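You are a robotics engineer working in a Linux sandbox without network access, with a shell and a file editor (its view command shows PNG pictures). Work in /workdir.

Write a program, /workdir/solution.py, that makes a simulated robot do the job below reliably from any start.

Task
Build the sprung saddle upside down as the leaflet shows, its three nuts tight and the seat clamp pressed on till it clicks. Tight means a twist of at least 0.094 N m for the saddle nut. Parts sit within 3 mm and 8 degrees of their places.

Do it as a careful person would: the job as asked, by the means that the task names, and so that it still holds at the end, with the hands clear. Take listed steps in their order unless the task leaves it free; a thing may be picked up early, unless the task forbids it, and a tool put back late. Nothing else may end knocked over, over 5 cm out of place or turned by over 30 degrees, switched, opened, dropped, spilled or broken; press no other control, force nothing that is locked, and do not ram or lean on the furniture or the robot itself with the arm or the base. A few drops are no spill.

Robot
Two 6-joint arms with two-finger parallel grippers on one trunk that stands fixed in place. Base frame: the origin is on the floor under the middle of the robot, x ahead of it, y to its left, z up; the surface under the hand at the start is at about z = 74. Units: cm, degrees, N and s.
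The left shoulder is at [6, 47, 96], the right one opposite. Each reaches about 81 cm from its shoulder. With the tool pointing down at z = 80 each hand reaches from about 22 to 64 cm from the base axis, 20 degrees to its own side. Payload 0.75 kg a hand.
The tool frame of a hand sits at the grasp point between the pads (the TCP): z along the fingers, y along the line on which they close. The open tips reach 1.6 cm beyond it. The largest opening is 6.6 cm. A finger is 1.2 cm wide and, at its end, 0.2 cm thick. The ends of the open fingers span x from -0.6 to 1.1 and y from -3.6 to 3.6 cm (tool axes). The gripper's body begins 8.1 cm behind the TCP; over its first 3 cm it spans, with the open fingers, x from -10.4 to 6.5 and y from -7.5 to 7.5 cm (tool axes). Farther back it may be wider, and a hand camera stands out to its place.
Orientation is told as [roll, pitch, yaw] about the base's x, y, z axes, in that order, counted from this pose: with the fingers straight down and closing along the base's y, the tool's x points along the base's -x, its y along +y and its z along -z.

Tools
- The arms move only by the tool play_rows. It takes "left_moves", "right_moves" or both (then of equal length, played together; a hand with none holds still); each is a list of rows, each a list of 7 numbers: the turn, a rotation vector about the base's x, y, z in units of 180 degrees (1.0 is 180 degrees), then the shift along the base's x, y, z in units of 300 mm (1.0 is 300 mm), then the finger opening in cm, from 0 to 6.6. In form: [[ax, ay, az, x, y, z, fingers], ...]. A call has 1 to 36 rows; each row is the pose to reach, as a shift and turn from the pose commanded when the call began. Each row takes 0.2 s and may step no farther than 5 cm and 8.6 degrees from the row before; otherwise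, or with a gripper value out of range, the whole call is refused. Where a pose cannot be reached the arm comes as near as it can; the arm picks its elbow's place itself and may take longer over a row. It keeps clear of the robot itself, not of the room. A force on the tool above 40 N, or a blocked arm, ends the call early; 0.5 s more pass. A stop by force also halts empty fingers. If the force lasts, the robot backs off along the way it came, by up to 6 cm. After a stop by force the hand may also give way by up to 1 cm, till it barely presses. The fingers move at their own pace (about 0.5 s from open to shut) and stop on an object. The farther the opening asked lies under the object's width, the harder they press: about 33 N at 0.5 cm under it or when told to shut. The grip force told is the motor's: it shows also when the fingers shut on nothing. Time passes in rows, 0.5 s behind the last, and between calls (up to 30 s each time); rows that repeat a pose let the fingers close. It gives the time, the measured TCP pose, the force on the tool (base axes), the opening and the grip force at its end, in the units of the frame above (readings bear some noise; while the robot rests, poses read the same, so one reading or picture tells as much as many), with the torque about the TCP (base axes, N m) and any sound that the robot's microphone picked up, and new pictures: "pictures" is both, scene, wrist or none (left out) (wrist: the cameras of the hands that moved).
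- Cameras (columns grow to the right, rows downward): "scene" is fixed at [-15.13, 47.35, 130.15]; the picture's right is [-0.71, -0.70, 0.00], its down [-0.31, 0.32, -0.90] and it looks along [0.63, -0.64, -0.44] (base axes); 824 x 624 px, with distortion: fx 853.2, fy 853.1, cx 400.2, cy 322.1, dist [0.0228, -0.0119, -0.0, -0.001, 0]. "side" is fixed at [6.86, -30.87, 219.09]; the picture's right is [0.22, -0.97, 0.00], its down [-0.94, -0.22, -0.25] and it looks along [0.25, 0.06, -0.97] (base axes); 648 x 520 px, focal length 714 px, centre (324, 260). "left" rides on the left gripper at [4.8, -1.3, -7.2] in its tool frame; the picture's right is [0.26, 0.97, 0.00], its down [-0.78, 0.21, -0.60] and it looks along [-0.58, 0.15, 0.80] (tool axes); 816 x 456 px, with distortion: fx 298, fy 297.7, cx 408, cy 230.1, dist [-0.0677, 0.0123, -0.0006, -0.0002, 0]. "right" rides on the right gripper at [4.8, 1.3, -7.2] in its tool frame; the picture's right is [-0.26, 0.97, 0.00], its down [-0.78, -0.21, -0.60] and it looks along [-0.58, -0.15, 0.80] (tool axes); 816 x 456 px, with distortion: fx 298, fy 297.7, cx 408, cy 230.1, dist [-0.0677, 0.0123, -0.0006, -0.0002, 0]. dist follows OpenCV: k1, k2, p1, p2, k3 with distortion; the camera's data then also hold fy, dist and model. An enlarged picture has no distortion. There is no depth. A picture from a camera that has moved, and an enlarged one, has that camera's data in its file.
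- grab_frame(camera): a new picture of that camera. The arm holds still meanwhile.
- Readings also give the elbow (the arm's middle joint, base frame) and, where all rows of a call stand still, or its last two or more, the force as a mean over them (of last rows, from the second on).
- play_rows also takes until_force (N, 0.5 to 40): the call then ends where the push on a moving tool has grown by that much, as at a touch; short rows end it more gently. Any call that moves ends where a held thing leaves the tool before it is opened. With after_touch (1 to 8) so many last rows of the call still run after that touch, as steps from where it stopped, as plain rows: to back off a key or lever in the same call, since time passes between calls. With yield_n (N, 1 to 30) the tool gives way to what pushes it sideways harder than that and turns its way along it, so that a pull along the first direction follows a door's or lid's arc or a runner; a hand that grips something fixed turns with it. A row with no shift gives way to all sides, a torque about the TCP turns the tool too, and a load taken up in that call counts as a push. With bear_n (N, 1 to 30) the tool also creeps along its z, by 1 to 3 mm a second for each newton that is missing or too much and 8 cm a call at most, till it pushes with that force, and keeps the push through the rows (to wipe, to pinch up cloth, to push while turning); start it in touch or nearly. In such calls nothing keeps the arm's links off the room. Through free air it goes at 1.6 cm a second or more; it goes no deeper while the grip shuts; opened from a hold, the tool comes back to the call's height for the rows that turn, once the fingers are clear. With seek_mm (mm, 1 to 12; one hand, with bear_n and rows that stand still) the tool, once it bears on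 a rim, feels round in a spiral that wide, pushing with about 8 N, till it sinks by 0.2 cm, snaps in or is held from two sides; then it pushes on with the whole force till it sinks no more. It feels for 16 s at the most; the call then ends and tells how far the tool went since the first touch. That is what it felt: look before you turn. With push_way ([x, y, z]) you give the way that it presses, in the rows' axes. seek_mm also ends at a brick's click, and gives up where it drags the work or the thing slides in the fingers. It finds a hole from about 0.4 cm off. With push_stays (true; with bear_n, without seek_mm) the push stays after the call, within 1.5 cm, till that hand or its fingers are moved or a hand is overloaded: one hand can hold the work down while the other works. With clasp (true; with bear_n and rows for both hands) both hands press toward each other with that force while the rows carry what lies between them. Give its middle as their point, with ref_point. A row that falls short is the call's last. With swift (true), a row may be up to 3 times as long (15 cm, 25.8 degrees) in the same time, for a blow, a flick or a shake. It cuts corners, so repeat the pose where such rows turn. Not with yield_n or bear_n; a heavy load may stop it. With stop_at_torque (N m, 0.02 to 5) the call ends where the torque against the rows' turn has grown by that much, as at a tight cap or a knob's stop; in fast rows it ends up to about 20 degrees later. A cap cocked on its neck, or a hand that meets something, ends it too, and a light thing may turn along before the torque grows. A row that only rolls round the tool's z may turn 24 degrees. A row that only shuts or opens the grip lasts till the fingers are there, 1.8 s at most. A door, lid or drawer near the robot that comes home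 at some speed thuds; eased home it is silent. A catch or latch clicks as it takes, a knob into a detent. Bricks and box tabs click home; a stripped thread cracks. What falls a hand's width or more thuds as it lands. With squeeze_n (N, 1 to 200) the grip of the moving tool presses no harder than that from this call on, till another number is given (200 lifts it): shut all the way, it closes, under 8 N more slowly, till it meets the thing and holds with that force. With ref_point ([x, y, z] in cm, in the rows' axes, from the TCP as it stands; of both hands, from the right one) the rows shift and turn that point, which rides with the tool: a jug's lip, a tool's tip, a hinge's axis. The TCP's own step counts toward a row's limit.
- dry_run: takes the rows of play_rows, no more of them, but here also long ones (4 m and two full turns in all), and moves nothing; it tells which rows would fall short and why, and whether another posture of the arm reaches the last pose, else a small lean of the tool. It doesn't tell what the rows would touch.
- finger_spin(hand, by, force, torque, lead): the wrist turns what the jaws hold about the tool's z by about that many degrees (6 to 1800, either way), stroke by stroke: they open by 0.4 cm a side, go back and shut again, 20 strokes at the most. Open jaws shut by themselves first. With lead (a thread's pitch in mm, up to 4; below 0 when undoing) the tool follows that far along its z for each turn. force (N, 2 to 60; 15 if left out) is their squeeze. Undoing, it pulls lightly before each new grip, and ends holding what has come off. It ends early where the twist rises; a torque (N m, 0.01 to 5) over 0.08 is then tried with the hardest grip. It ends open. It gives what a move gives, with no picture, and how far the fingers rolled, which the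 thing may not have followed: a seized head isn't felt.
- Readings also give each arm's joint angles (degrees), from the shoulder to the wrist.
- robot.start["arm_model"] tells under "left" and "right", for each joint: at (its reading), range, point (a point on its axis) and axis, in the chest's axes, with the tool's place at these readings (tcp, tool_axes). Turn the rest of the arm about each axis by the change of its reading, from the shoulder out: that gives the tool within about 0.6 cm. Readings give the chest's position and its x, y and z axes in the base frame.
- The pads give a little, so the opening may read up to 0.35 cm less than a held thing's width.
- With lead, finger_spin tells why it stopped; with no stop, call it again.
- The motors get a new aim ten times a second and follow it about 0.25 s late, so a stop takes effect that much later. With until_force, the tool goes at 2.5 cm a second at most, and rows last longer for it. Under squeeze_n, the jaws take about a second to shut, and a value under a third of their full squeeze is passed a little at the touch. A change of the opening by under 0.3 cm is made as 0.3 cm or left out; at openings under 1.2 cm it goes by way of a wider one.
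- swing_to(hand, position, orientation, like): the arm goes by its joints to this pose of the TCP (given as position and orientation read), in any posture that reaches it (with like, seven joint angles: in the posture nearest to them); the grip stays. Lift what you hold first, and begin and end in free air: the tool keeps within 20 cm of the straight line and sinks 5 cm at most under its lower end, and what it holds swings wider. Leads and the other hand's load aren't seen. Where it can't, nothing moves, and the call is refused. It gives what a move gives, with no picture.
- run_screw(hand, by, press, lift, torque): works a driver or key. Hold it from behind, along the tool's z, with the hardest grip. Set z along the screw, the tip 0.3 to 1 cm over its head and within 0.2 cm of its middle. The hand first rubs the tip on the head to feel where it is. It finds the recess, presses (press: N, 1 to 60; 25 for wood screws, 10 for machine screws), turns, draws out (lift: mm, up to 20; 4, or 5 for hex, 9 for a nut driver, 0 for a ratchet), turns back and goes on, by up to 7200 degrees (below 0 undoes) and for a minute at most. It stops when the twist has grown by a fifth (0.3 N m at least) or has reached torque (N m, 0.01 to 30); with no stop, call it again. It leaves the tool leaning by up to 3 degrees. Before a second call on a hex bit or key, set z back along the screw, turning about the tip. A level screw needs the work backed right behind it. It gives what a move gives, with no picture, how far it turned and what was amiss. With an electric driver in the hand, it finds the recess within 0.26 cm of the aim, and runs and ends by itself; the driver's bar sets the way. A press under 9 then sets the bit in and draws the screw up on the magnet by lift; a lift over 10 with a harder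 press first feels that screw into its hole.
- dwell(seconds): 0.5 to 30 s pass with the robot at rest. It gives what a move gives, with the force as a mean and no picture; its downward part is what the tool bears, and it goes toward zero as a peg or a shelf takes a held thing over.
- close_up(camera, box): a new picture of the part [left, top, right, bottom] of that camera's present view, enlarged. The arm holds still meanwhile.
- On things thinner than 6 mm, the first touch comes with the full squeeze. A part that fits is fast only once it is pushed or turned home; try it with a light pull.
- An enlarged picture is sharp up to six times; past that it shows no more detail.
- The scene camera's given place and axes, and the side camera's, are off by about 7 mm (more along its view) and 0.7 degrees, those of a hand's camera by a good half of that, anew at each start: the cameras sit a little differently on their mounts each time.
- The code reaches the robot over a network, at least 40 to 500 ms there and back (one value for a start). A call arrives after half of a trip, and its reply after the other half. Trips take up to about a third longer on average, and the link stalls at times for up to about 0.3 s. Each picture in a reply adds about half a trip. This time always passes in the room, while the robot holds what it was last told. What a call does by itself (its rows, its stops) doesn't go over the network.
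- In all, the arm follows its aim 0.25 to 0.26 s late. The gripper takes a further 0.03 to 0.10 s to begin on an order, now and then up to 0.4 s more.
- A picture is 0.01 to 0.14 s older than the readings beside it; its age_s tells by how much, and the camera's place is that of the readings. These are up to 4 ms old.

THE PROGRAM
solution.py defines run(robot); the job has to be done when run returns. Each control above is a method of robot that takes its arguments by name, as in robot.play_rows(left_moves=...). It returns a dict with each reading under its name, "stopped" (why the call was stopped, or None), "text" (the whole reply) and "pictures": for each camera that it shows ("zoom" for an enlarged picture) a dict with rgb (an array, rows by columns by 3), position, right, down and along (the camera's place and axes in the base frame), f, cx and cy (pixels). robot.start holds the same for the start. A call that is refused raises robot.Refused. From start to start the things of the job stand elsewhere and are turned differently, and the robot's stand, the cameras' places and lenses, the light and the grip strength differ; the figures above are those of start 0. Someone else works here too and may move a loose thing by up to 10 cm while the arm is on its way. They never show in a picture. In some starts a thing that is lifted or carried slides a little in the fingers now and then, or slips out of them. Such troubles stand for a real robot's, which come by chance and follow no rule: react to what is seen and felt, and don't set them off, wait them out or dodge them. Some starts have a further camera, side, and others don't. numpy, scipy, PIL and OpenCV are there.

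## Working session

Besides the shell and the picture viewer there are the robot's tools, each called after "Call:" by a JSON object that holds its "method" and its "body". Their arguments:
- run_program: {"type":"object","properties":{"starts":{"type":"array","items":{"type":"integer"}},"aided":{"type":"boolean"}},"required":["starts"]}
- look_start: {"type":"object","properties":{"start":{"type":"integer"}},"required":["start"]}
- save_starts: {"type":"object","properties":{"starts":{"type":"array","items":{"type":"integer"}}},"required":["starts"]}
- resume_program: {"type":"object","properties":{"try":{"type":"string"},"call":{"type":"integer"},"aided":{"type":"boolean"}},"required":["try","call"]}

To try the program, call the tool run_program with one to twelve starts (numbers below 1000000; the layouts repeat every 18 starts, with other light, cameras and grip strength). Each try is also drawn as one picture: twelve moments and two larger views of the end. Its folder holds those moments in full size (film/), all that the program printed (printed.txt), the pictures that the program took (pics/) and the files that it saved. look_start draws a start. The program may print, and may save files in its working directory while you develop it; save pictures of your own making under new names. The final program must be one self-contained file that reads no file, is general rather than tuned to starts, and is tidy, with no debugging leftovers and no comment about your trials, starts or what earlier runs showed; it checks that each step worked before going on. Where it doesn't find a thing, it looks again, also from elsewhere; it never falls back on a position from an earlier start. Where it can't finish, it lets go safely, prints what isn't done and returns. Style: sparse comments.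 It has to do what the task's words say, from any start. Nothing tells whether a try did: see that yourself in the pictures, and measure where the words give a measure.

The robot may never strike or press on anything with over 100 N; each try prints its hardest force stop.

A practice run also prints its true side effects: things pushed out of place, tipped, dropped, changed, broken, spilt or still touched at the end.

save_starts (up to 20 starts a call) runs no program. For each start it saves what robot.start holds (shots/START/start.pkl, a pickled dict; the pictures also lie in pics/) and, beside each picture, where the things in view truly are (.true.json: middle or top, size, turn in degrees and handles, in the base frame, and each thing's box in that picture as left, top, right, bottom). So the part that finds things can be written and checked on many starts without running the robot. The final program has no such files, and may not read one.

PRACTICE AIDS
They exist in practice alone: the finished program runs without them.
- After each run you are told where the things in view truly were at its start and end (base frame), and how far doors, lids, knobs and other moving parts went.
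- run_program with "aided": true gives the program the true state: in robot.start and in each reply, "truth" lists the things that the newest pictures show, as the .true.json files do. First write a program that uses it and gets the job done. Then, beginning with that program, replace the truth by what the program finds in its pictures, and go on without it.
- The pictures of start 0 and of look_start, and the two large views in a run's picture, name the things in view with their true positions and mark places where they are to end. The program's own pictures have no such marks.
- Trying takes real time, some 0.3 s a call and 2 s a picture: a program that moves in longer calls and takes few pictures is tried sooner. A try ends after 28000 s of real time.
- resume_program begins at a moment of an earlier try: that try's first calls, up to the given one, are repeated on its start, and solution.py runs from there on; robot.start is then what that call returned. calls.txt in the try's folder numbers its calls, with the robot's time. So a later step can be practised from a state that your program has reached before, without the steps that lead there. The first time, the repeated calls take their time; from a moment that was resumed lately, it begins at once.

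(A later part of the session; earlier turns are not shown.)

```bash
cd /workdir; cat src/a_base.py src/b_shape.py src/c_models.py
```

```text
"""Builds the sprung saddle: both hand cameras locate everything by fitting shape models to edges."""
import functools
import itertools

import cv2
import numpy as np
from scipy.interpolate import CubicSpline
from scipy.spatial import ConvexHull
from scipy.spatial.transform import Rotation

cv2.setNumThreads(1)
X, Y, Z = np.eye(3)
DEG = np.pi / 180
norm = np.linalg.norm


class Trouble(Exception):
    """A step did not work out."""


class Stopped(Trouble):
    """The robot ended a move early."""


FAULTS = Trouble, ValueError, LookupError, ArithmeticError


def unit(v):
    v = np.asarray(v, float)
    return v / (norm(v, axis=-1, keepdims=True) + 1e-12)


def turn(vector):
    return Rotation.from_rotvec(vector).as_matrix()


def turn_vector(R):
    return Rotation.from_matrix(R).as_rotvec()


def pose(p=(0, 0, 0), R=None):
    T = np.eye(4)
    T[:3, 3] = p
    if R is not None:
        T[:3, :3] = R
    return T


def spin(axis, degrees):
    return pose(R=turn(np.asarray(axis, float) * degrees * DEG))


def inv(T):
    return pose(-T[:3, 3] @ T[:3, :3], T[:3, :3].T)


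def carry(T, points):
    moved = np.asarray(points, float) @ np.swapaxes(T[..., :3, :3], -1, -2)
    return moved + (T[:3, 3] if T.ndim == 2 else T[..., None, :3, 3])


def shifted(T, by):
    return pose(by) @ T


def nudged(T, twist, pivot):
    """T turned by twist[:3] about the pivot and shifted by twist[3:]."""
    R = turn(twist[:3])
    return pose(pivot - R @ pivot + twist[3:], R) @ T


def twist_between(A, B, pivot):
    D = B @ inv(A)
    return np.r_[turn_vector(D[:3, :3]), carry(D, pivot) - pivot]


def swing(a, b):
    """The shortest rotation that takes direction a to b."""
    return turn(unit(np.cross(a, b)) * np.arctan2(norm(np.cross(a, b)), np.dot(a, b)))


def angle(a, b):
    return np.arctan2(norm(np.cross(a, b)), np.dot(a, b)) / DEG


def rates(f, n, pivot):
    """The twists about the pivot that small changes of the n arguments of the pose f cause."""
    rest = f(np.zeros(n))
    return np.array([twist_between(rest, f(1e-5 * e), pivot) for e in np.eye(n)]).T / 1e-5


def stiffness(turn_sd, shift_sd, axes=np.eye(3)):
    """Information matrix of a pose that is known to so many degrees and centimetres along the axes."""
    both = np.kron(np.eye(2), axes)
    return both / np.r_[np.ones(3) * turn_sd * DEG, np.ones(3) * shift_sd] ** 2 @ both.T


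def grid(xs, ys, zs):
    return np.array(list(itertools.product(xs, ys, zs)), float)


# ---------------------------------------------------------------- shapes

def spokes(axis, n):
    a = (np.arange(n)[:, None] + 0.5) * 2 * np.pi / n
    u = unit(np.cross(axis, [0.37, 0.81, 0.45]))
    return np.cos(a) * u + np.sin(a) * np.cross(axis, u)


class Shape:
    """Rods and convex blocks that hide what is behind them, with the edges that a camera sees.

    bore: the radius and length of a hole along z through the origin.
    """

    def __init__(self, step, bore=None):
        self.step, self.bore = step, bore
        self.rods, self.blocks, self.hulls = [], [], []
        self.lines, self.flanks = np.zeros((0, 7)), np.zeros((0, 8))

    def line(self, points, weight=1.0, closed=False, step=None):
        points = np.asarray(points, float)
        if closed:
            points = np.vstack([points, points[:1]])
        way = np.r_[0, np.cumsum(norm(np.diff(points, axis=0), axis=1))]
        n = max(1, round(way[-1] / (step or self.step)))
        at = (np.arange(n) + 0.5) * way[-1] / n
        k = np.searchsorted(way, at) - 1
        along = unit(points[k + 1] - points[k])
        rows = np.c_[points[k] + along * (at - way[k])[:, None], along, np.full(n, weight)]
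        self.lines = np.vstack([self.lines, rows])
        return self

    def ring(self, centre, axis, r, weight=1.0):
        out = spokes(axis, max(12, round(2 * np.pi * r / self.step)))
        self.lines = np.vstack([self.lines, np.c_[centre + r * out, np.cross(axis, out), np.full(len(out), weight)]])
        return self

    def rod(self, a, b, r, hole=0.0, rims=(1.0, 1.0), flank=1.0):
        a, b = np.asarray(a, float), np.asarray(b, float)
        axis = unit(b - a)
        self.rods.append([*a, *axis, norm(b - a), r])
        self.hulls.append(np.vstack([end + r * spokes(axis, 12) for end in (a, b)]))
        for end, weight in zip((a, b), rims):
            if weight:
                self.ring(end, axis, r, weight)
            if hole:
                self.ring(end, axis, hole)
        if flank:
            n = max(1, round(norm(b - a) / self.step))
            middles = a + np.outer((np.arange(n) + 0.5) / n, b - a)
            self.flanks = np.vstack([self.flanks, np.c_[middles, np.tile([*axis, r, flank], (n, 1))]])
        return self

    def block(self, corners):
        self.blocks.append(np.unique(np.round(ConvexHull(corners).equations, 5), axis=0))
        self.hulls.append(np.asarray(corners, float))
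        return self

    def prism(self, outline, by, weights=(1.0, 1.0, 1.0)):
        outline = np.asarray(outline, float)
        self.block(np.vstack([outline, outline + by]))
        for a, b in zip(outline, np.roll(outline, -1, 0)):
            for ends, weight in zip(((a, b), (a + by, b + by), (a, a + by)), weights):
                if weight:
                    self.line(ends, weight)
        return self

    def box(self, low, high, weights=(1.0, 1.0, 1.0)):
        (x0, y0, z0), (x1, y1, z1) = low, high
        return self.prism([[x0, y0, z0], [x1, y0, z0], [x1, y1, z0], [x0, y1, z0]], Z * (z1 - z0), weights)

    @functools.cache
    def skin(self, gap):
        """Points about that far apart all over the shape."""
        points = np.vstack([np.linspace(a, b, int(norm(b - a) / gap) + 2)
                            for hull in self.hulls for a, b in itertools.combinations(hull[::1 + len(hull) // 24], 2)])
        return np.vstack([points[np.unique(np.round(points / gap), axis=0, return_index=True)[1]], self.hulls[0]])

    def edges(self, eye):
        """Rows of point, tangent and weight, with the flanks of rods as seen from the eye."""
        middle, axis, r, weight = np.split(self.flanks, [3, 6, 7], axis=1)
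        out = eye - middle
        out -= axis * (out * axis).sum(1, keepdims=True)
        lean = np.minimum(r / (norm(out, axis=1, keepdims=True) + 1e-9), 1)
        out = unit(out)
        side = np.cross(axis, out) * np.sqrt(1 - lean ** 2)
        return np.vstack([self.lines] + [np.c_[middle + r * (out * lean + s * side), axis, weight] for s in (1, -1)])

    def solids(self):
        """The rods as columns, and the blocks' planes, filled up to one number by repeating them."""
        most = max(map(len, self.blocks), default=1)
        planes = np.array([np.resize(block, (most, 4)) for block in self.blocks]).reshape(-1, most, 4)
        return np.split(np.reshape(self.rods, (-1, 8)), [3, 6, 7], axis=1), planes.transpose(1, 0, 2)

    def hides(self, points, eye, grow=-0.02):
        """Which points cannot be seen from the eye."""
        ((a, axis, length, r), planes), way = self.solids, eye - points
        hidden = np.zeros(len(points), bool)
        if self.rods:
            h, dh = axis @ points.T - (a * axis).sum(1, keepdims=True), nonzero(axis @ way.T)
            A = (way * way).sum(1) - dh * dh + 1e-9
            B = (points * way).sum(1) - a @ way.T - h * dh
            C = (points * points).sum(1) - 2 * a @ points.T + (a * a).sum(1, keepdims=True) - h * h - (r + grow) ** 2
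            half = np.sqrt(np.maximum(B * B - A * C, 0))
            t0, t1 = (-grow - h) / dh, (length + grow - h) / dh
            enter = np.maximum(np.maximum((-B - half) / A, np.minimum(t0, t1)), 0)
            leave = np.minimum(np.minimum((-B + half) / A, np.maximum(t0, t1)), 1)
            hidden |= (enter < leave).any(0)
        if self.blocks:
            rate = nonzero(planes[..., :3] @ way.T)
            t = (grow - planes[..., :3] @ points.T - planes[..., 3:]) / rate
            hidden |= (np.where(rate > 0, 0, t).max(0, initial=0) < np.where(rate > 0, t, 1).min(0, initial=1)).any(0)
        if self.bore:
            t = np.maximum((np.array([[-0.5], [0.5]]) * self.bore[1] - points[:, 2]) / nonzero(way[:, 2]), 0)
            hidden &= (norm(points[:, :2] + t[..., None] * way[:, :2], axis=2) > self.bore[0] - grow).any(0)
        return hidden


def nonzero(values):
    return np.where(abs(values) < 1e-9, 1e-9, values)


# ---------------------------------------------------------------- models
# Everything is placed in the board's frame: its middle is the origin, heights count from the floor.

TABLE, BOARD_TOP, PLATE, TIP, WIDE = 74.0, 74.9, 78.5, 1.6, 6.6
DOWN = np.diag([-1.0, 1, -1])
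STUDS = {"left": np.array([7.2, 6.8, 86.1]), "right": np.array([7.2, -4.8, 86.1]), "nose": np.array([-8.8, 1.0, 83.1])}
NUT_PEGS = [np.array([-10.5, y, 75.7]) for y in (18.0, 23.5, 29.0)]
WASHER_PEGS = [np.array([-3.5, y, 75.7]) for y in (23.5, 29.0)]


def finger(side):
    def corner(front, outer, z):
        back = TIP - z
        return np.array([0.87 + 0.204 * back if front else -0.12 - 0.338 * back,
                         side * (0.092 * back + outer * (0.146 + 0.336 * back)), z])

    shape = Shape(0.15).block([corner(front, outer, z) for front in (0, 1) for outer in (0, 1) for z in (TIP, -5)])
    shape.block(grid((-2.9, 2.75), (side * 0.6, side * 2.6), (-5, -8)))
    shape.line([corner(0, 0, -4), corner(0, 0, TIP)]).line([corner(1, 1, TIP), corner(1, 1, -3.8)])
    shape.line([corner(0, 0, TIP), corner(1, 0, TIP), corner(1, 1, TIP)], step=0.05)
    return shape.rod((1.91, side * 0.6, -5.02), (1.91, side * 2.55, -5.02), 0.89, rims=(0, 0.3))


def fingers(opening, T=np.eye(4)):
    return [(shape, T @ pose((0, side * opening / 2, 0))) for side, shape in FINGERS.items()]


def gripper_body():
    shape = Shape(1.0)
    for spans in (((-3, 3), (-7.5, 7.5), (-7.2, -11)), ((-10.6, 0), (-2.6, 2.6), (-9.8, -16)),
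                  ((2, 6.8), (-3, 3), (-6.3, -10)), ((-3.5, 3.5), (-3.5, 3.5), (-11, -23))):
        shape.block(grid(*spans))
    return shape


def hexagon(r):
    return r * np.array([[np.cos(a), np.sin(a), 0] for a in np.arange(6) * 60 * DEG])


def board():
    shape = Shape(0.3).block(grid((-15, 15), (-32.5, 32.5), (TABLE, BOARD_TOP)))
    for z, weight in ((BOARD_TOP, 1), (TABLE, 0.3)):
        shape.line([(x, y, z) for x, y in ((-15, -32.5), (15, -32.5), (15, 32.5), (-15, 32.5))], weight, True, 0.5)
    pegs = [(x, 1 + side * y, 76.83, 0.58) for x, y in ((11.5, 8.76), (1.41, 7.89), (-11.46, 2.72)) for side in (1, -1)]
    pegs += [(*peg, 0.55) for peg in NUT_PEGS] + [(*peg, 0.7) for peg in WASHER_PEGS]
    for x, y, z, r in pegs:
        shape.rod((x, y, BOARD_TOP), (x, y, z), r, rims=(1, 0.3))
    for x, y, z in ((9.7, -17.7, 78.5), (9.7, -29.3, 78.5), (-6.3, -23.5, 75.7)):
        shape.rod((x, y, BOARD_TOP), (x, y, z), 0.8).rod((x, y, z), (x, y, z + 0.4), 0.37, rims=(0, 0.5), flank=0)
    return shape


def saddle():
    shape = Shape(0.2)
    rivets = [(10.73, 5.2), (10.85, -1.88), (9.51, 9.22), (9.81, -6.82), (7.39, 9.75), (8.03, -7.83), (3.49, 8.0),
              (4.3, -6.61), (-0.89, 4.43), (0.04, -3.22), (-5.76, 2.42), (-4.86, -0.64), (-9.52, 2.04), (-8.9, -0.1),
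              (-11.25, 1.67), (-11.08, 0.24)]
    for x, y in rivets:
        shape.ring(np.array([x, y, 78.63]), Z, 0.26)
    for top in STUDS.values():
        shape.rod((*top[:2], PLATE), top - 0.1 * Z, 0.4, rims=(0.3, 0), flank=0.5).ring(top, Z, 0.31)
    for a, b in (((-6.6, 1), (4, 1)), ((-1, 2.58), (4, 4.42)), ((-1, -0.58), (4, -2.42)), ((10, 3.8), (10, -1.8))):
        for side in (0.3, -0.3):
            shape.line(np.c_[[a, b], [PLATE, PLATE]] + side * np.cross(Z, unit([*np.subtract(b, a), 0])), 0.3, step=0.4)
    half = np.array([(11.43, 0), (11.34, 2.72), (11.04, 5.5), (10.52, 7.45), (9.77, 8.8), (8.37, 9.5), (6.71, 9.42),
                     (4.82, 8.84), (2.89, 7.65), (0.88, 6.08), (-1.06, 4.45), (-2.77, 3.25), (-4.67, 2.52),
                     (-6.79, 2.03), (-9.16, 1.84), (-10.97, 1.62), (-12.04, 1.15), (-12.58, 0)])
    knots = np.vstack([half, half[-2::-1] * [1, -1]]) + [0.22, 1.0]
    way = np.r_[0, np.cumsum(norm(np.diff(knots, axis=0), axis=1) ** 0.5)]
    rim, at = CubicSpline(way, knots, bc_type="periodic"), np.linspace(0, way[-1], 160, endpoint=False)

    def loop(out, z):
        return np.c_[rim(at) + out * unit(rim(at, 1))[:, ::-1] * [1, -1], np.full(len(at), z)]

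    shape.line(loop(0, 79.28), closed=True, step=0.4).line(loop(0.29, 79.28), 0.5, closed=True, step=0.4)
    loops = np.array([loop(0.08, PLATE), loop(0.08, 79.25), loop(0.24, 79.25), loop(0.5, 76.5)])
    for i in range(0, len(at), 5):
        shape.block(loops[:, [i, (i + 5) % len(at)]].reshape(-1, 3))
    for outline in (((11.2, 6), (8.2, 9.3), (5.2, 8.5), (-2.3, 3)), ((-2, 2.3), (-12, 1.5))):
        shape.block([(x, 1 + side * y, z) for x, y in outline for side in (1, -1) for z in (75.5, PLATE)])
    return shape


def leaflet():
    face = np.array([[-9.65, -21, TABLE], [-9.65, 21, TABLE], [3.75, 21, 100.5], [3.75, -21, 100.5]])
    shape = Shape(0.8).line(face, closed=True)
    for low, high in itertools.pairwise(np.linspace(0, 1, 14)):
        front = np.vstack([face[:2] + u * (face[:1:-1] - face[:2]) for u in (low, high)])
        shape.block(np.vstack([front, front * [0, 1, 1] + 9.65 * X]))
    return shape


def rail_frame():
    shape = Shape(0.2).box((-0.58, -4.8, 0.08), (0.58, 4.8, 0.42), (0.5, 1, 0))
    for eye in FRAME_EYES:
        shape.rod(eye, eye + 0.5 * Z, 1.17, 0.48)
    rail = np.array([(0, 3.44, 0.26), (-1.3, 2.88, 0.3), (-2.6, 2.42, 0.29), (-4, 2.22, 0.29), (-10.7, 2.2, 0.29),
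                     (-11.8, 2.15, -0.23), (-13, 1.93, -1.12), (-14.1, 1.45, -2.14), (-15.1, 0.91, -2.46)])
    for side in (1, -1):
        for a, b in itertools.pairwise(rail * [1, side, 1]):
            shape.rod(a, b, 0.32, rims=(0, 0))
        for x in (-6.17, -8.61):
            shape.rod((x - 0.09, side * 2.2, 0.29), (x + 0.09, side * 2.2, 0.29), 0.52, rims=(0.5, 0.5))
    return shape


def seat_clamp():
    shape = Shape(0.15).box((-0.98, -2.97, -0.77), (0.98, 2.97, -0.24)).rod(-0.24 * Z, 1.75 * Z, 1.45)
    shape.ring(1.75 * Z, Z, 1.11)
    for side in (1, -1):
        jaw = [(-0.98, side * y, z) for y, z in ((2.98, -0.77), (2.98, -1.72), (2.77, -1.72), (2.63, -1.43), (2.63, -0.77))]
        shape.prism(jaw, 1.96 * X, (1, 1, 0.5))
        shape.prism(hexagon(0.66)[:, [1, 2, 0]] + [0, side * 3.11, -0.97], side * 0.33 * Y, (0.5, 0.5, 0.5))
    return shape


def coil_spring():
    shape = Shape(0.15).rod(-2.2 * Z, 2.2 * Z, 1.77, rims=(0, 0), flank=0.5)
    for side in (1, -1):
        shape.rod(side * 2.28 * Z, side * 2.5 * Z, 1.69, rims=(0.4, 1), flank=0).ring(side * 2.5 * Z, Z, 0.49, 1.5)
    return shape


def hex_nut():
    shape = Shape(0.08, (0.42, 0.64)).prism(hexagon(0.76) - 0.32 * Z, 0.64 * Z, (1, 1, 0.5))
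    return shape.ring(0.32 * Z, Z, 0.42).ring(-0.32 * Z, Z, 0.42)


def bush(r, height, step):
    """A round part with chamfers round its rim and its bore."""
    face, rim, bore = ((height / 2 - chamfer) * Z for chamfer in (0, 0.04, 0.08))
    shape = Shape(step, (0.44, 2 * bore[2])).rod(-rim, rim, r).rod(-face, face, r - 0.04, 0.52, rims=(0, 0), flank=0)
    return shape.ring(bore, Z, 0.44, 1.5).ring(-bore, Z, 0.44, 1.5)


def flat_washer():
    return Shape(0.1, (0.46, 0.2)).rod(-0.1 * Z, 0.1 * Z, 0.97, 0.46, flank=0)


FINGERS = {side: finger(side) for side in (1, -1)}
FRAME_EYES = np.array([(0, 5.8, 0), (0, -5.8, 0), (-16, 0, -2.8)])
BODY, BOARD, SADDLE, LEAFLET = gripper_body(), board(), saddle(), leaflet()


class Kind:
    """A kind of part. It is gripped across its y, with a point of the pads (so far behind their ends) at its spot.

    sides: how many ways round it can be gripped; rests: its pitch when it lies on a floor;
    release: how far over its seat it is let go; sink: how far the fingers go on past the planned grip.
    """

    def __init__(self, name, shape, count, width, spot, behind, sides, rests, release, squeeze=15, sink=0.0):
        self.name, self.shape, self.count, self.width = name, shape, count, width
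        self.release, self.squeeze, self.sink = release, squeeze, sink
        self.spot, self.pad = np.array(spot, float), np.array([0.38, 0, TIP - behind])
        self.round, self.gap = sides > 6, min(width + 1.2, WIDE)
        self.turns = np.array([spin(Z, a) @ spin(Y, b) for a in np.arange(sides) * 360 / sides
                               for b in (0, 180)[:1 + (sides > 2)]])
        self.corners = np.vstack(shape.hulls)
        self.middle = (self.corners.min(0) + self.corners.max(0)) / 2
        self.radius = norm(self.corners - self.middle, axis=1).max()
        self.sides, self.rests, self.flat = sides, rests, behind == 0
        self.leans = [22] * self.flat
        self.grips = np.array([self.grip(lean) for lean in (0, 12, 25, 35, 45, 65, 90, -12, -25, -35, -45, -65)])

    def grip(self, lean):
        """The hand's pose in the part's frame. Flat parts are taken with the lower corner of the fingers' ends."""
        along = self.flat * 0.3 * np.clip(lean / 25, -1, 1)
        raised = self.spot + self.flat * (0.5 - abs(along)) * abs(np.sin(lean * DEG)) * Z
        return pose(raised) @ spin(Y, lean) @ pose(R=DOWN) @ pose(along * X - self.pad)

    def laid(self, T, floor):
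        return shifted(T, (floor - carry(T, self.corners)[:, 2].min()) * Z)

    def postures(self, step, rests=None):
        """The ways that it can lie on a floor at height 0, with its middle over the origin."""
        for rest in rests or self.rests:
            period = 360 / self.sides if rest == 0 else 180 if self.round and rest == 90 else 360
            for yaw in np.arange(0, period, 60 if rest in self.leans else step):
                yield self.laid(spin(Z, yaw) @ spin(Y, rest) @ pose(-self.middle), 0)


CUSHION = Kind("cushion", bush(1.99, 0.8, 0.2), 2, 4.0, (0, 0, -0.2), 0, 24, [0], 0.5, squeeze=13)
SPRING = Kind("spring", coil_spring(), 2, 3.54, (0, 0, 1.2), 0.4, 24, [0, 90], 0.25, squeeze=20)
SPACER = Kind("spacer", bush(1.0, 3, 0.12), 1, 2.0, (0, 0, 0.6), 0.4, 24, [0, 90], 0.25, squeeze=25)
WASHER = Kind("washer", flat_washer(), 2, 1.94, (0, 0, -0.03), 0, 24, [0], 0.6, squeeze=25, sink=0.35)
NUT = Kind("nut", hex_nut(), 3, 1.31, (0, 0, -0.2), 0, 6, [0], -0.1, squeeze=25, sink=0.15)
FRAME = Kind("rail frame", rail_frame(), 1, 5.04, (-7.4, 0, 0.29), 0.6, 1, [10], 0.25, squeeze=30)
CLAMP = Kind("seat clamp", seat_clamp(), 1, 2.9, (0, 0, 0.65), 0.4, 2, [0, 90, 73], 0.1, squeeze=30)
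FRAME.grips = np.array([pose((x, 0, 0.29)) @ spin(Z, yaw) @ pose(-FRAME.spot) @ FRAME.grip(lean)
                        for x in (-7.4, -4.8) for yaw in (0, 180) for lean in (0, 15, -15, 30, -30)])
KINDS = FRAME, CUSHION, SPRING, SPACER, WASHER, NUT, CLAMP
ROBOT = Shape(1.0).block(grid((-20, 17), (-70, 70), (TABLE, 83.5)))
ANY_PART = Shape(1.0).block(grid((-25, 45), (-70, 70), (TABLE, 80)))
ANY_LEAFLET = Shape(1.0).block(grid((22, 45), (-40, 45), (TABLE, 102)))
ANY_WAY = np.array([spin(Z, yaw) for yaw in range(0, 360, 15)])


class Seat:
    """A part's place on the saddle. Its holes meet their studs when it is `drop` over that place."""

    def __init__(self, name, kind, place, holes, drop):
        self.name, self.kind, self.T, self.drop = name, kind, pose(place), drop
        self.holes = carry(self.T, holes)
        self.turns = ANY_WAY if kind is NUT else kind.turns


def on_stud(kind, stud, z):
    top, under = STUDS[stud], kind.corners[:, 2].min()
    return Seat(f"{kind.name} on the {stud} stud", kind, (*top[:2], z), [under * Z], top[2] - z - under)


# A nut slips over the plain end of its stud, and is screwed down from there.
NUT_TRAVEL, PITCH, TIGHT = 0.72, 0.125, 0.094
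FRAME_SEAT = Seat("rail frame", FRAME, (7.2, 1, 84.3), FRAME_EYES, 1.8)
SEATS = [
    *(on_stud(kind, stud, z) for kind, z in ((CUSHION, 78.9), (SPRING, 81.8)) for stud in ("right", "left")),
    on_stud(SPACER, "nose", 80.0),
    FRAME_SEAT,
    *(on_stud(WASHER, stud, 84.9) for stud in ("right", "left")),
    *(on_stud(NUT, stud, STUDS[stud][2] - 0.06) for stud in ("left", "right", "nose")),
    Seat("seat clamp", CLAMP, (-0.19, 1, 85.68), [(0, 2.7, -1.72), (0, -2.7, -1.72)], 0.7),
]
```

```bash
cd /workdir; cat src/d_view.py src/e_arm.py
```

```text
# ---------------------------------------------------------------- pictures

class View:
    """A picture with its camera's pose T and the things (shape, pose) that may hide others."""

    def __init__(self, picture):
        self.rgb = picture["rgb"]
        u, _, v = np.linalg.svd(np.column_stack([picture["right"], picture["down"], picture["along"]]))
        self.T = pose(picture["position"], u @ v)
        self.f = np.array([picture["f"], picture.get("fy", picture["f"])])
        self.centre = np.array([picture["cx"], picture["cy"]])
        self.dist = np.zeros(5) if picture.get("dist") is None else np.asarray(picture["dist"], float)
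        self.size = np.array(self.rgb.shape[1::-1])
        self.tone = np.sqrt(cv2.GaussianBlur(self.rgb.astype(np.float32), (0, 0), 0.7) + 8) * 20
        self.fingers, self.screens = [], []

    @property
    def eye(self):
        return self.T[:3, 3]

    def lens(self, x):
        k1, k2, p1, p2 = self.dist[:4]
        a, b = x[..., 0], x[..., 1]
        r = np.minimum(a * a + b * b, 4.0)
        gain = 1 + r * (k1 + r * k2)
        bent = np.stack([a * gain + 2 * p1 * a * b + p2 * (r + 2 * a * a),
                         b * gain + 2 * p2 * a * b + p1 * (r + 2 * b * b)], -1)
        return bent * self.f + self.centre

    def pixel(self, points):
        p = (points - self.eye) @ self.T[:3, :3]
        return self.lens(p[..., :2] / np.maximum(p[..., 2:], 1e-3))

    def ray(self, pixels):
        x = (pixels - self.centre) / self.f
        for _ in range(12):
            x = x + (pixels - self.lens(x)) / self.f
        return np.concatenate([x, np.ones_like(x[..., :1])], -1) @ self.T[:3, :3].T

    def at_height(self, pixels, z):
        ray = self.ray(np.asarray(pixels, float))
        return self.eye + ray * (z - self.eye[2]) / np.minimum(ray[..., 2:], -1e-3)

    def inside(self, pixels, margin=3):
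        return ((pixels > margin) & (pixels < self.size - 1 - margin)).all(-1)

    def sees(self, points, grow=0.05):
        seen = self.inside(self.pixel(points))
        for shape, T in self.screens:
            back = inv(T)
            seen[seen] = ~shape.hides(carry(back, points[seen]), carry(back, self.eye), grow)
        return seen

    def box_round(self, point, size):
        """The part of the picture that shows about so many centimetres round the point."""
        half = self.size / self.size[1] * np.clip(self.f[0] * size / norm(point - self.eye), self.size[1] / 6, self.size[1] - 2) / 2
        middle = np.clip(self.pixel(point), half, self.size - half)
        return [int(v) for v in (*(middle - half), *(middle + half))]

    def cover(self, things):
        """Mask of the pixels that the things take up."""
        mask = np.zeros(self.size[::-1], np.uint8)
        for shape, T in things:
            for hull in shape.hulls:
                points = carry(T, hull)
                points = np.vstack(np.linspace(points, points.mean(0), 8)) if len(hull) < 9 else points
                points = points[(points - self.eye) @ self.T[:3, 2] > 0.3]
                if len(points):
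                    cv2.fillConvexPoly(mask, cv2.convexHull(self.pixel(points).clip(-3000, 3000).astype(np.int32)), 1)
        return cv2.dilate(mask, np.ones((3, 3))) > 0

    def slopes(self):
        """The strength of the edge at each pixel, and twice its direction."""
        gx, gy = (cv2.Sobel(self.tone, cv2.CV_32F, *order, scale=1 / 8) for order in ((1, 0), (0, 1)))
        a, b = (gx * gx - gy * gy).sum(2), 2 * (gx * gy).sum(2)
        return np.hypot(a, b) ** 0.5, np.arctan2(b, a)

    def busy(self, points, known):
        """How much edge shows round each point, apart from that of known things, and how much picture."""
        free = (~self.cover(self.screens)).astype(np.float32)
        for pixel in self.pixel(self.outline(known, whole=True)[0]).clip(-99, 999).astype(int):
            cv2.circle(free, pixel.tolist(), 2, 0, -1)
        at = self.pixel(points)
        weight = self.inside(at) / norm(points - self.eye, axis=1) ** 4
        columns, rows = at.clip(0, self.size - 1).astype(int).T
        layers = clearness(self.slopes()[0] / 2) ** 2 * free, free
        return np.array([weight * cv2.GaussianBlur(layer, (0, 0), 5)[rows, columns] for layer in layers])

    def outline(self, things, whole=False):
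        """The edge samples of things that face the camera and, unless whole, show: points, tangents, weights."""
        rows = []
        for shape, T in things:
            e = shape.edges(carry(inv(T), self.eye))
            rows.append(np.c_[carry(T, e[:, :3]), e[:, 3:6] @ T[:3, :3].T, e[:, 6]])
        rows = np.vstack(rows)
        rows = rows if whole else rows[self.sees(rows[:, :3])]
        for shape, T in things:
            back = inv(T)
            rows = rows[~shape.hides(carry(back, rows[:, :3]), carry(back, self.eye))]
        return rows[:, :3], rows[:, 3:6], rows[:, 6]

    def normals(self, points, tangents):
        at = self.pixel(points)
        along = unit(self.pixel(points + 0.01 * tangents) - at)
        return at, np.stack([-along[..., 1], along[..., 0]], -1)

    def probe(self, at, normal, reach):
        """Offsets and strengths of the three clearest edges that cross each normal."""
        steps = np.arange(-reach - 2, reach + 3)
        along = normal[:, ::-1] * [1, -1]
        strips = []
        for side in (-1.2, 0, 1.2):
            grid = ((at + side * along)[:, None] + steps[:, None] * normal[:, None]).astype(np.float32)
            strips.append(cv2.remap(self.tone, grid[..., 0], grid[..., 1], cv2.INTER_LINEAR,
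                                    borderMode=cv2.BORDER_REPLICATE))
        mean = sum(strips) / 3
        slope = norm(mean[:, 2:] - mean[:, :-2], axis=2) / 2
        skew = norm(strips[2] - strips[0], axis=2)[:, 2:-2] / 2.4
        before, mid, after = slope[:, :-2], slope[:, 1:-1], slope[:, 2:]
        strength = np.where((mid > before) & (mid >= after), np.maximum(mid - 1.5 * skew, 0), 0)
        offset = steps[2:-2] + np.clip(0.5 * (before - after) / np.minimum(before - 2 * mid + after, -1e-6), -0.5, 0.5)
        best = np.argsort(-strength, axis=1)[:, :3]
        return np.take_along_axis(offset, best, 1), np.take_along_axis(strength, best, 1)


def clearness(strength):
    return strength ** 2 / (strength ** 2 + 6.0 ** 2)


class Fit:
    """Moves things together until their edges lie on those of the pictures.

    sights are pairs of a view and things, prior is the information on the twist about the pivot,
    and reaches are the search widths in pixels.
    """

    def __init__(self, sights, pivot, prior, reaches=(12, 6, 3, 3), start=None):
        self.twist = np.zeros(6) if start is None else np.array(start, float)
        self.pivot, self.prior, self.score, self.count = pivot, prior, 0.0, 0
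        self.info = np.zeros((6, 6))
        for reach in reaches:
            rows = [self.measure(view, things, reach) for view, things in sights]
            J, offset, strength, weight = (np.concatenate(a) for a in zip(*rows))
            self.count = len(J)
            if self.count < 8:
                self.score = 0.0
                return
            step = np.zeros(6)
            for width in np.geomspace(reach * 0.6, max(reach * 0.2, 0.6), 5):
                miss = offset - (J @ step)[:, None]
                vote = clearness(strength) / (1 + (miss / width) ** 2) ** 2
                pick = vote.argmax(1)[:, None]
                target, w = (np.take_along_axis(a, pick, 1)[:, 0] for a in (offset, vote))
                w = w * weight / (4 * width ** 2)
                self.info = (J.T * w) @ J
                step = np.linalg.solve(self.info + prior, (J.T * w) @ target - prior @ self.twist)
            self.twist = twist_between(np.eye(4), nudged(self.move, step, pivot + self.twist[3:]), pivot)
            miss = offset - (J @ step)[:, None]
            self.score = np.average((clearness(strength) * np.exp(-(miss / 1.5) ** 2)).max(1), weights=weight)

    @property
    def move(self):
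        return nudged(np.eye(4), self.twist, self.pivot)

    @property
    def learned(self):
        return self.prior - self.prior @ np.linalg.solve(self.prior + self.info, self.prior)

    def measure(self, view, things, reach):
        move = self.move
        points, tangents, weight = view.outline([(shape, move @ T) for shape, T in things])
        if not len(points):
            return np.zeros((0, 6)), np.zeros((0, 3)), np.zeros((0, 3)), weight
        at, normal = view.normals(points, tangents)
        pull = np.stack([((view.pixel(points + 0.01 * axis) - at) * normal).sum(1) / 0.01 for axis in (X, Y, Z)], 1)
        J = np.c_[np.cross(points - self.pivot - self.twist[3:], pull), pull]
        return (J, *view.probe(at, normal, reach), weight)


def score_of(entry):
    return entry[0]


def best(fits):
    return max(fits, key=lambda fit: fit.score)


class Scan:
    """The picture's edges sorted by direction, for trying an outline at many places."""

    def __init__(self, view, slop):
        self.view = view
        (strength, double), covered = view.slopes(), view.cover(view.screens)
        clear = clearness(strength) * ~covered
        layers = np.array([cv2.dilate(clear * np.maximum(np.cos(double - k * np.pi / 4), 0) ** 2, round_brush(slop))
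                           for k in range(8)], np.float32)
        layers = np.array([cv2.GaussianBlur(layer, (0, 0), slop / 2) for layer in layers - 0.7 * layers.mean(0)])
        self.layers = np.pad((layers - 0.1) * ~covered, ((0, 0), (1, 1), (1, 1))).astype(np.float16)

    def scores(self, things, shifts, samples=60, whole=True):
        """How well the things' outline matches after each of the shifts; what cannot be seen counts as 0."""
        points, tangents, weight = self.view.outline(things, whole)
        if not len(points):
            return np.zeros(len(shifts))
        pick = np.searchsorted(np.cumsum(weight), (np.arange(samples) + 0.5) / samples * weight.sum())
        _, normal = self.view.normals(points[pick], tangents[pick])
        layer = np.round(np.arctan2(normal[:, 1], normal[:, 0]) * 8 / np.pi).astype(int) % 8
        at = (self.view.pixel(points[pick] + shifts[:, None]) + 1.5).clip(0, self.view.size + 1).astype(int)
        return self.layers[layer, at[..., 1], at[..., 0]].mean(1, dtype=np.float32)


def round_brush(r):
    return cv2.getStructuringElement(cv2.MORPH_ELLIPSE, (2 * r + 1,) * 2)


# ---------------------------------------------------------------- arms

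UPPER, FORE, HAND, BEND = 30.58, 30.0, 19.98, 78.77 * DEG
LOW, HIGH = np.radians([[-175, -104, 14, -175, -105, -175], [175, 70, 178, 175, 126, 175]])
GIVE = np.radians([0, 0.17, 0.1, 0.4, 0.3, 0])  # per N m
TOOL_AXES = np.array([[0, 0, 1.0], [0, 1, 0], [-1, 0, 0]])


def about(k, a):
    R = np.zeros(np.shape(a) + (3, 3))
    i, j = (k + 1) % 3, (k + 2) % 3
    R[..., k, k] = 1
    R[..., i, i] = R[..., j, j] = np.cos(a)
    R[..., j, i], R[..., i, j] = np.sin(a), -np.sin(a)
    return R


def links(q):
    q = np.moveaxis(q, -1, 0)
    upper, fore = (about(2, q[0]) @ about(1, a) for a in (q[1] - BEND, q[1] + q[2] - np.pi / 2))
    return upper, fore, fore @ about(0, q[3]) @ about(1, q[4]) @ about(0, q[5])


def forward(q):
    upper, fore, wrist = links(q)
    T = np.tile(np.eye(4), q.shape[:-1] + (1, 1))
    T[..., :3, :3] = wrist @ TOOL_AXES
    T[..., :3, 3] = UPPER * upper[..., 0] + FORE * fore[..., 0] + HAND * wrist[..., 0]
    return T


def inverse(T):
    """Joint angles for tool poses in the shoulder's frame; the arm is straight where they are too far."""
    x, y, z = np.moveaxis(T[..., :3, 3] - HAND * T[..., :3, 2], -1, 0)
    heading, rise, d = np.arctan2(y, x), np.arctan2(z, np.hypot(x, y)), np.sqrt(x * x + y * y + z * z)
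    upper = rise + np.arccos(np.clip((UPPER ** 2 + d * d - FORE ** 2) / (2 * UPPER * d), -1, 1))
    fore = rise - np.arccos(np.clip((FORE ** 2 + d * d - UPPER ** 2) / (2 * FORE * d), -1, 1))
    M = about(1, fore) @ about(2, -heading) @ T[..., :3, :3] @ TOOL_AXES.T
    return np.stack([heading, BEND - upper, np.pi / 2 - fore - BEND + upper, np.arctan2(M[..., 1, 0], -M[..., 2, 0]),
                     np.arccos(np.clip(M[..., 0, 0], -1, 1)), np.arctan2(M[..., 0, 1], M[..., 0, 2])], -1)


def sag_and_friction(q):
    """How far the joints hang below their aim, and how far they trail it."""
    upper, fore, wrist = links(q)
    pitch = about(2, q[0])[:, 1]
    axes = np.array([Z, pitch, pitch, fore[:, 0], fore @ about(0, q[3])[:, 1], Z])
    moments = 0.84 * wrist[:, 0] + np.outer([0, 1, 1, 0, 0, 0], 4.15 * fore[:, 0]) + np.outer([0, 1, 0, 0, 0, 0], 6.74 * upper[:, 0])
    load = (np.cross(moments, -Z) * axes).sum(1)
    return load * GIVE, (abs(load) * [0, 0.075, 0.06, 0, 0, 0] + [0.16, 0.65, 0.2, 0.14, 0.22, 0.21]) * DEG


class Arm:
    """One arm, with a model of where its hand truly is. Pictures of the board keep that model right."""

    SLACK = np.radians([0.03, 0.04, 0.05, 0.1, 0.1, 0.1]) ** 2

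    def __init__(self, robot, side):
        self.robot, self.side, self.sign = robot, side, 1 if side == "left" else -1
        start, s = robot.start, self.sign
        self.shoulder = pose(start["chest position"], np.transpose(start["chest axes"])) @ pose((6, 47 * s, -0.02))
        self.drawn_mount = pose((4.83, -1.28 * s, -7.23), turn(turn_vector(np.column_stack(
            [(0.256 * s, 0.9667, 0), (-0.7756, 0.2056 * s, -0.5968), (-0.577, 0.1527 * s, 0.8024)]))))
        self.mount, self.base, self.flange = self.drawn_mount, self.shoulder, np.eye(4)
        self.offset, self.slack = np.zeros(6), np.zeros(6)
        spread = np.r_[np.radians([0.8, 0.8, 0.8, 3.5, 3.5, 3.5]), np.sqrt(self.SLACK),
                       np.radians([0.4, 0.4, 1]), [1, 1, 0.6], np.radians([0.4] * 3), [0.15] * 3]
        self.doubt = np.diag(spread ** 2)
        self.trim = np.zeros((2, 6))
        self.held, self.grip, self.asked, self.aim, self.aim_known = None, None, WIDE, None, False
        self.read(start)

    # -- where the hand is

    def hand(self, q=None, change=np.zeros(24)):
        joints = (self.q if q is None else q) + self.offset + self.slack + change[:6] + change[6:12]
        base, flange = (nudged(np.eye(4), twist, 0 * Z) for twist in (change[12:18], change[18:]))
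        return self.base @ base @ forward(joints) @ self.flange @ flange

    def joints(self, T):
        return inverse(inv(self.base) @ T @ inv(self.flange)) - self.offset - self.slack

    def read(self, reply):
        told = {key[len(self.side) + 1:]: value for key, value in reply.items() if key.startswith(self.side + "_")}
        q = np.radians(told["joint angles"])[[0, 1, 3, 4, 5, 6]] * np.where([1, 0, 0, 1, 0, 1], -self.sign, 1)
        T = pose(told["position"], Rotation.from_euler("xyz", told["orientation"], degrees=True).as_matrix() @ DOWN)
        J = rates(lambda d: self.shoulder @ forward(q + d), 6, T[:3, 3])
        weight = stiffness(1, 0.13)
        miss = twist_between(self.shoulder @ forward(q), T, T[:3, 3])
        self.q = q + np.linalg.solve(J.T @ weight @ J + np.eye(6) / DEG ** 2, J.T @ weight @ miss)
        self.opening, self.reply = told["opening"], reply

    def view(self, box=None):
        """A new picture, placed by the model."""
        if box is None:
            view = View(self.robot.grab_frame(camera=self.side)["pictures"][self.side])
        else:
            view = View(self.robot.close_up(camera=self.side, box=box)["pictures"]["zoom"])
        self.q = inverse(inv(self.shoulder) @ view.T @ inv(self.drawn_mount))
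        self.place(view)
        return view

    def place(self, view):
        hand = self.hand()
        view.T, view.fingers = hand @ self.mount, fingers(self.opening, hand)
        view.screens = view.fingers
        if self.held:
            self.held.T = hand @ self.grip

    def has(self, kind):
        return -0.5 < self.opening - kind.width < 0.3

    def twist(self):
        """The twist with which the hand turns something clockwise."""
        return -forward(self.q)[:3, 2] @ self.reply[self.side + "_wrist_torque"]

    def sensitivity(self, pivot):
        """How the model's errors show as a twist about the pivot, and how well that twist is known."""
        H = rates(lambda change: self.hand(change=change), 24, pivot)
        return H, np.linalg.inv(H @ self.doubt @ H.T + np.linalg.inv(stiffness(0.04, 0.01)))

    def correct(self, fit, own=np.eye(4)):
        """Takes over a fit of things that show elsewhere than expected, apart from a move of their own."""
        H, prior = self.sensitivity(fit.pivot)
        gain, hand = self.doubt @ H.T, own @ inv(fit.move) @ self.hand()
        self.doubt = self.doubt - gain @ fit.learned @ gain.T
        for _ in range(3):
            change = gain @ prior @ twist_between(self.hand(), hand, fit.pivot)
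            self.offset, self.slack = self.offset + change[:6], self.slack + change[6:12]
            self.base = self.base @ nudged(np.eye(4), change[12:18], 0 * Z)
            self.flange = self.flange @ nudged(np.eye(4), change[18:], 0 * Z)

    def loosen(self, degrees, cm):
        """Allows for the board standing that far from where it was taken to be."""
        self.doubt = self.doubt + np.diag(np.r_[np.zeros(14), degrees * DEG, cm, cm, np.zeros(7)] ** 2)

    def forget(self, travel):
        keep = np.ones(24)
        keep[6:12] = np.exp(-travel / (30 * DEG))
        self.slack = self.slack * keep[6]
        self.doubt = self.doubt * np.outer(keep, keep)
        self.doubt[6:12, 6:12] += np.diag(self.SLACK) * (1 - keep[6] ** 2)

    def find_mount(self):
        """Finds the camera's true seat on the hand from the edges of the fingers."""
        sights = []
        for opening in (1.5, WIDE):
            self.set_fingers(opening)
            view = self.view()
            view.T, view.screens = self.drawn_mount, []
            view.tone = np.log(cv2.GaussianBlur(view.rgb.astype(np.float32), (0, 0), 0.7) + 12) * 90
            sights.append((view, fingers(self.opening)))
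        starts = np.c_[np.zeros((7, 3)), 0.35 * np.vstack([0 * Z, np.eye(3), -np.eye(3)])]
        fit = best(Fit(sights, self.drawn_mount[:3, 3], stiffness(0.4, 0.3), (24, 14, 8, 5, 3, 3), start) for start in starts)
        self.mount = inv(fit.move) @ self.drawn_mount
        return fit.score

    # -- moving

    def lead(self, q, way):
        """The aim under which the joints come to q when they run that way (0: at rest)."""
        sag, friction = sag_and_friction(q)
        return q - sag + way * friction + self.trim[0] * (1 - way) / 2 + self.trim[1] * (1 + way) / 2

    def rebase(self):
        """Makes the commanded pose a known one. Needs a little room round the hand."""
        self.aim, self.aim_known = self.lead(self.q, 0), True
        T, like = self.shoulder @ forward(self.aim), self.reply[self.side + "_joint angles"]
        angles = Rotation.from_matrix(T[:3, :3] @ DOWN).as_euler("xyz", degrees=True)
        self.read(self.robot.swing_to(hand=self.side, position=T[:3, 3].tolist(), orientation=angles.tolist(), like=like))

    def rows(self, aims):
        origin, *poses = self.shoulder @ forward(np.vstack([self.aim, *aims]))
        rows = [[*turn_vector(T[:3, :3] @ origin[:3, :3].T) / np.pi, *(T - origin)[:3, 3] / 30, self.asked] for T in poses]
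        return {self.side + "_moves": np.array(rows).tolist()}

    def clears_robot(self, hand):
        aims = [*np.linspace(self.aim, self.joints(shifted(hand, 8 * Z)), 5)[1:], self.joints(hand)]
        text = self.robot.dry_run(**self.rows(aims))["text"]
        return not ("robot's body" in text and f"{len(aims)} (" in text)

    def play(self, aims, opening=None, **options):
        self.asked = self.asked if opening is None else opening
        for first in range(0, len(aims), 36):
            part, before = aims[first:first + 36], self.q
            self.read(self.robot.play_rows(**self.rows(part), **options))
            self.aim = part[-1]
            self.forget(norm((self.q - before) * [1, 1, 1, 1, 1, 0.3]))
            if self.reply["stopped"]:
                self.aim, self.aim_known = self.lead(self.q, 0), False
                raise Stopped(f"the {self.side} arm {self.reply['stopped']}")

    def follow(self, path, speed=17.0, learn=True, opening=None):
        """Runs along a path of joint angles, leading each joint by its friction, and comes to rest."""
        path = np.vstack([self.q, path])
        path = np.vstack([np.linspace(a, b, 4, endpoint=False) for a, b in itertools.pairwise(path)] + [path[-1]])
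        poses = forward(path)
        effort = [max(norm((b - a)[:3, 3]) / (speed / 5), norm((b - a)[:3, :3]) / 2 ** 0.5 / (min(speed, 7) * DEG))
                  for a, b in itertools.pairwise(poses)]
        done = np.r_[0, np.cumsum(effort)]
        at = np.linspace(0, done[-1], int(done[-1]) + 2)
        path = np.stack([np.interp(at, done, column) for column in path.T], 1)
        steps = np.diff(path, axis=0)
        ways = np.where(abs(steps) * len(steps) > 0.04 * DEG, np.sign(steps), 0)
        aims = [self.lead(path[0], 0.8 * ways[0])] + [self.lead(q, way) for q, way in zip(path[1:], ways)]
        aims = np.where(ways.any(0), aims + [aims[-1], self.lead(path[-1], 0)], self.aim)
        self.play(paced([self.aim, *aims]), opening)
        if not self.aim_known:
            self.rebase()
        elif learn:
            miss = np.clip(path[-1] - self.q, -0.5 * DEG, 0.5 * DEG)
            self.trim = np.clip(self.trim + 0.2 * miss * [ways[-1] < 0, ways[-1] > 0], -0.45 * DEG, 0.45 * DEG)

    def line_to(self, T, steps):
        start = self.hand()
        twist = twist_between(start, T, start[:3, 3])
        path = self.joints(np.array([nudged(start, u * twist, start[:3, 3]) for u in np.linspace(0, 1, steps + 1)[1:]]))
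        path = np.unwrap(np.vstack([self.q, path]), axis=0)[1:]
        if (path < LOW + 2 * DEG).any() or (path > HIGH - 2 * DEG).any():
            raise Trouble(f"the {self.side} arm cannot reach")
        return path

    def glide(self, T, speed=4.0, **options):
        """Moves the hand along a straight line."""
        self.follow(self.line_to(T, 6), speed, **options)

    def bent(self, path, point, by):
        """The path with the light wrist joints bent so that a point of the hand passes by so much to the side."""
        path = path.copy()
        for q, shift in zip(path, by):
            J = rates(lambda d: self.hand(q + np.r_[0 * Z, d, 0]), 2, carry(self.hand(q), point))[3:5]
            q[3:5] += np.linalg.solve(J.T @ J + np.eye(2), J.T @ shift[:2])
        return path

    def wriggle(self, T, point, radius):
        """Goes slowly to a pose while the wrist circles, so that a hole finds its stud."""
        u = np.linspace(0, 1, 25)[1:, None]
        circles = radius * np.clip(np.minimum(u, 1 - u) * 6, 0, 1) * np.c_[np.cos(7 * np.pi * u), np.sin(7 * np.pi * u)]
        self.follow(self.bent(self.line_to(T, len(u)), point, circles), 5 * radius, learn=False)

    def screw(self, degrees, centre, rest=0, **options):
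        """Rolls the hand round a place between the fingers."""
        path = self.q + np.outer(np.linspace(0, degrees * DEG, int(degrees / 7.5) + 2), np.eye(6)[5])
        point = carry(inv(self.hand()), centre)
        path = self.bent(path, point, centre - carry(self.hand(path), [point])[:, 0])
        steps = np.diff(path, axis=0)
        aims = [self.lead(q, way) for q, way in zip(path[1:], np.sign(steps) * (abs(steps) > 0.01 * DEG))]
        self.play(paced([self.aim] + aims + aims[-1:] * rest), **options)

    def trim_wrist(self, points, targets):
        """Brings points of the hand over their targets with the light wrist joints alone."""
        now = carry(self.hand(), points)
        J = np.vstack([rates(lambda d: self.hand(self.q + np.r_[0 * Z, d]), 3, point)[3:5] for point in now])
        step = np.linalg.solve(J.T @ J + 9 * np.eye(3), J.T @ (targets - now)[:, :2].ravel())
        self.follow(self.q + np.r_[0 * Z, step], 4)

    def set_fingers(self, opening, **options):
        self.play([self.aim] * 2, opening, **options)

    def roll(self, degrees, rest=0):
        end = self.aim + np.r_[np.zeros(5), degrees * DEG]
        self.play([*np.linspace(self.aim, end, int(abs(degrees) / 23) + 2)[1:]] + [end] * rest)

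    def press(self, newtons):
        """Pushes straight down: each joint is aimed as far ahead as it gives under that force."""
        lever = rates(lambda d: forward(self.q + d), 6, forward(self.q)[:3, 3])[5] / 100
        aim = self.lead(self.q, -np.sign(lever) * (abs(lever) > 0.03)) - GIVE * lever * newtons
        self.play([*np.linspace(self.aim, aim, 5)[1:], aim, aim])


def paced(aims):
    """The aims after the first, with more between those that lie too far apart for one row."""
    rows = []
    for a, b in itertools.pairwise(aims):
        change = forward(b) - forward(a)
        n = int(max(norm(change[:3, 3]) / 4.7, norm(change[:3, :3]) / 2 ** 0.5 / (8.2 * DEG))) + 1
        rows += list(np.linspace(a, b, n + 1)[1:])
    return rows
```

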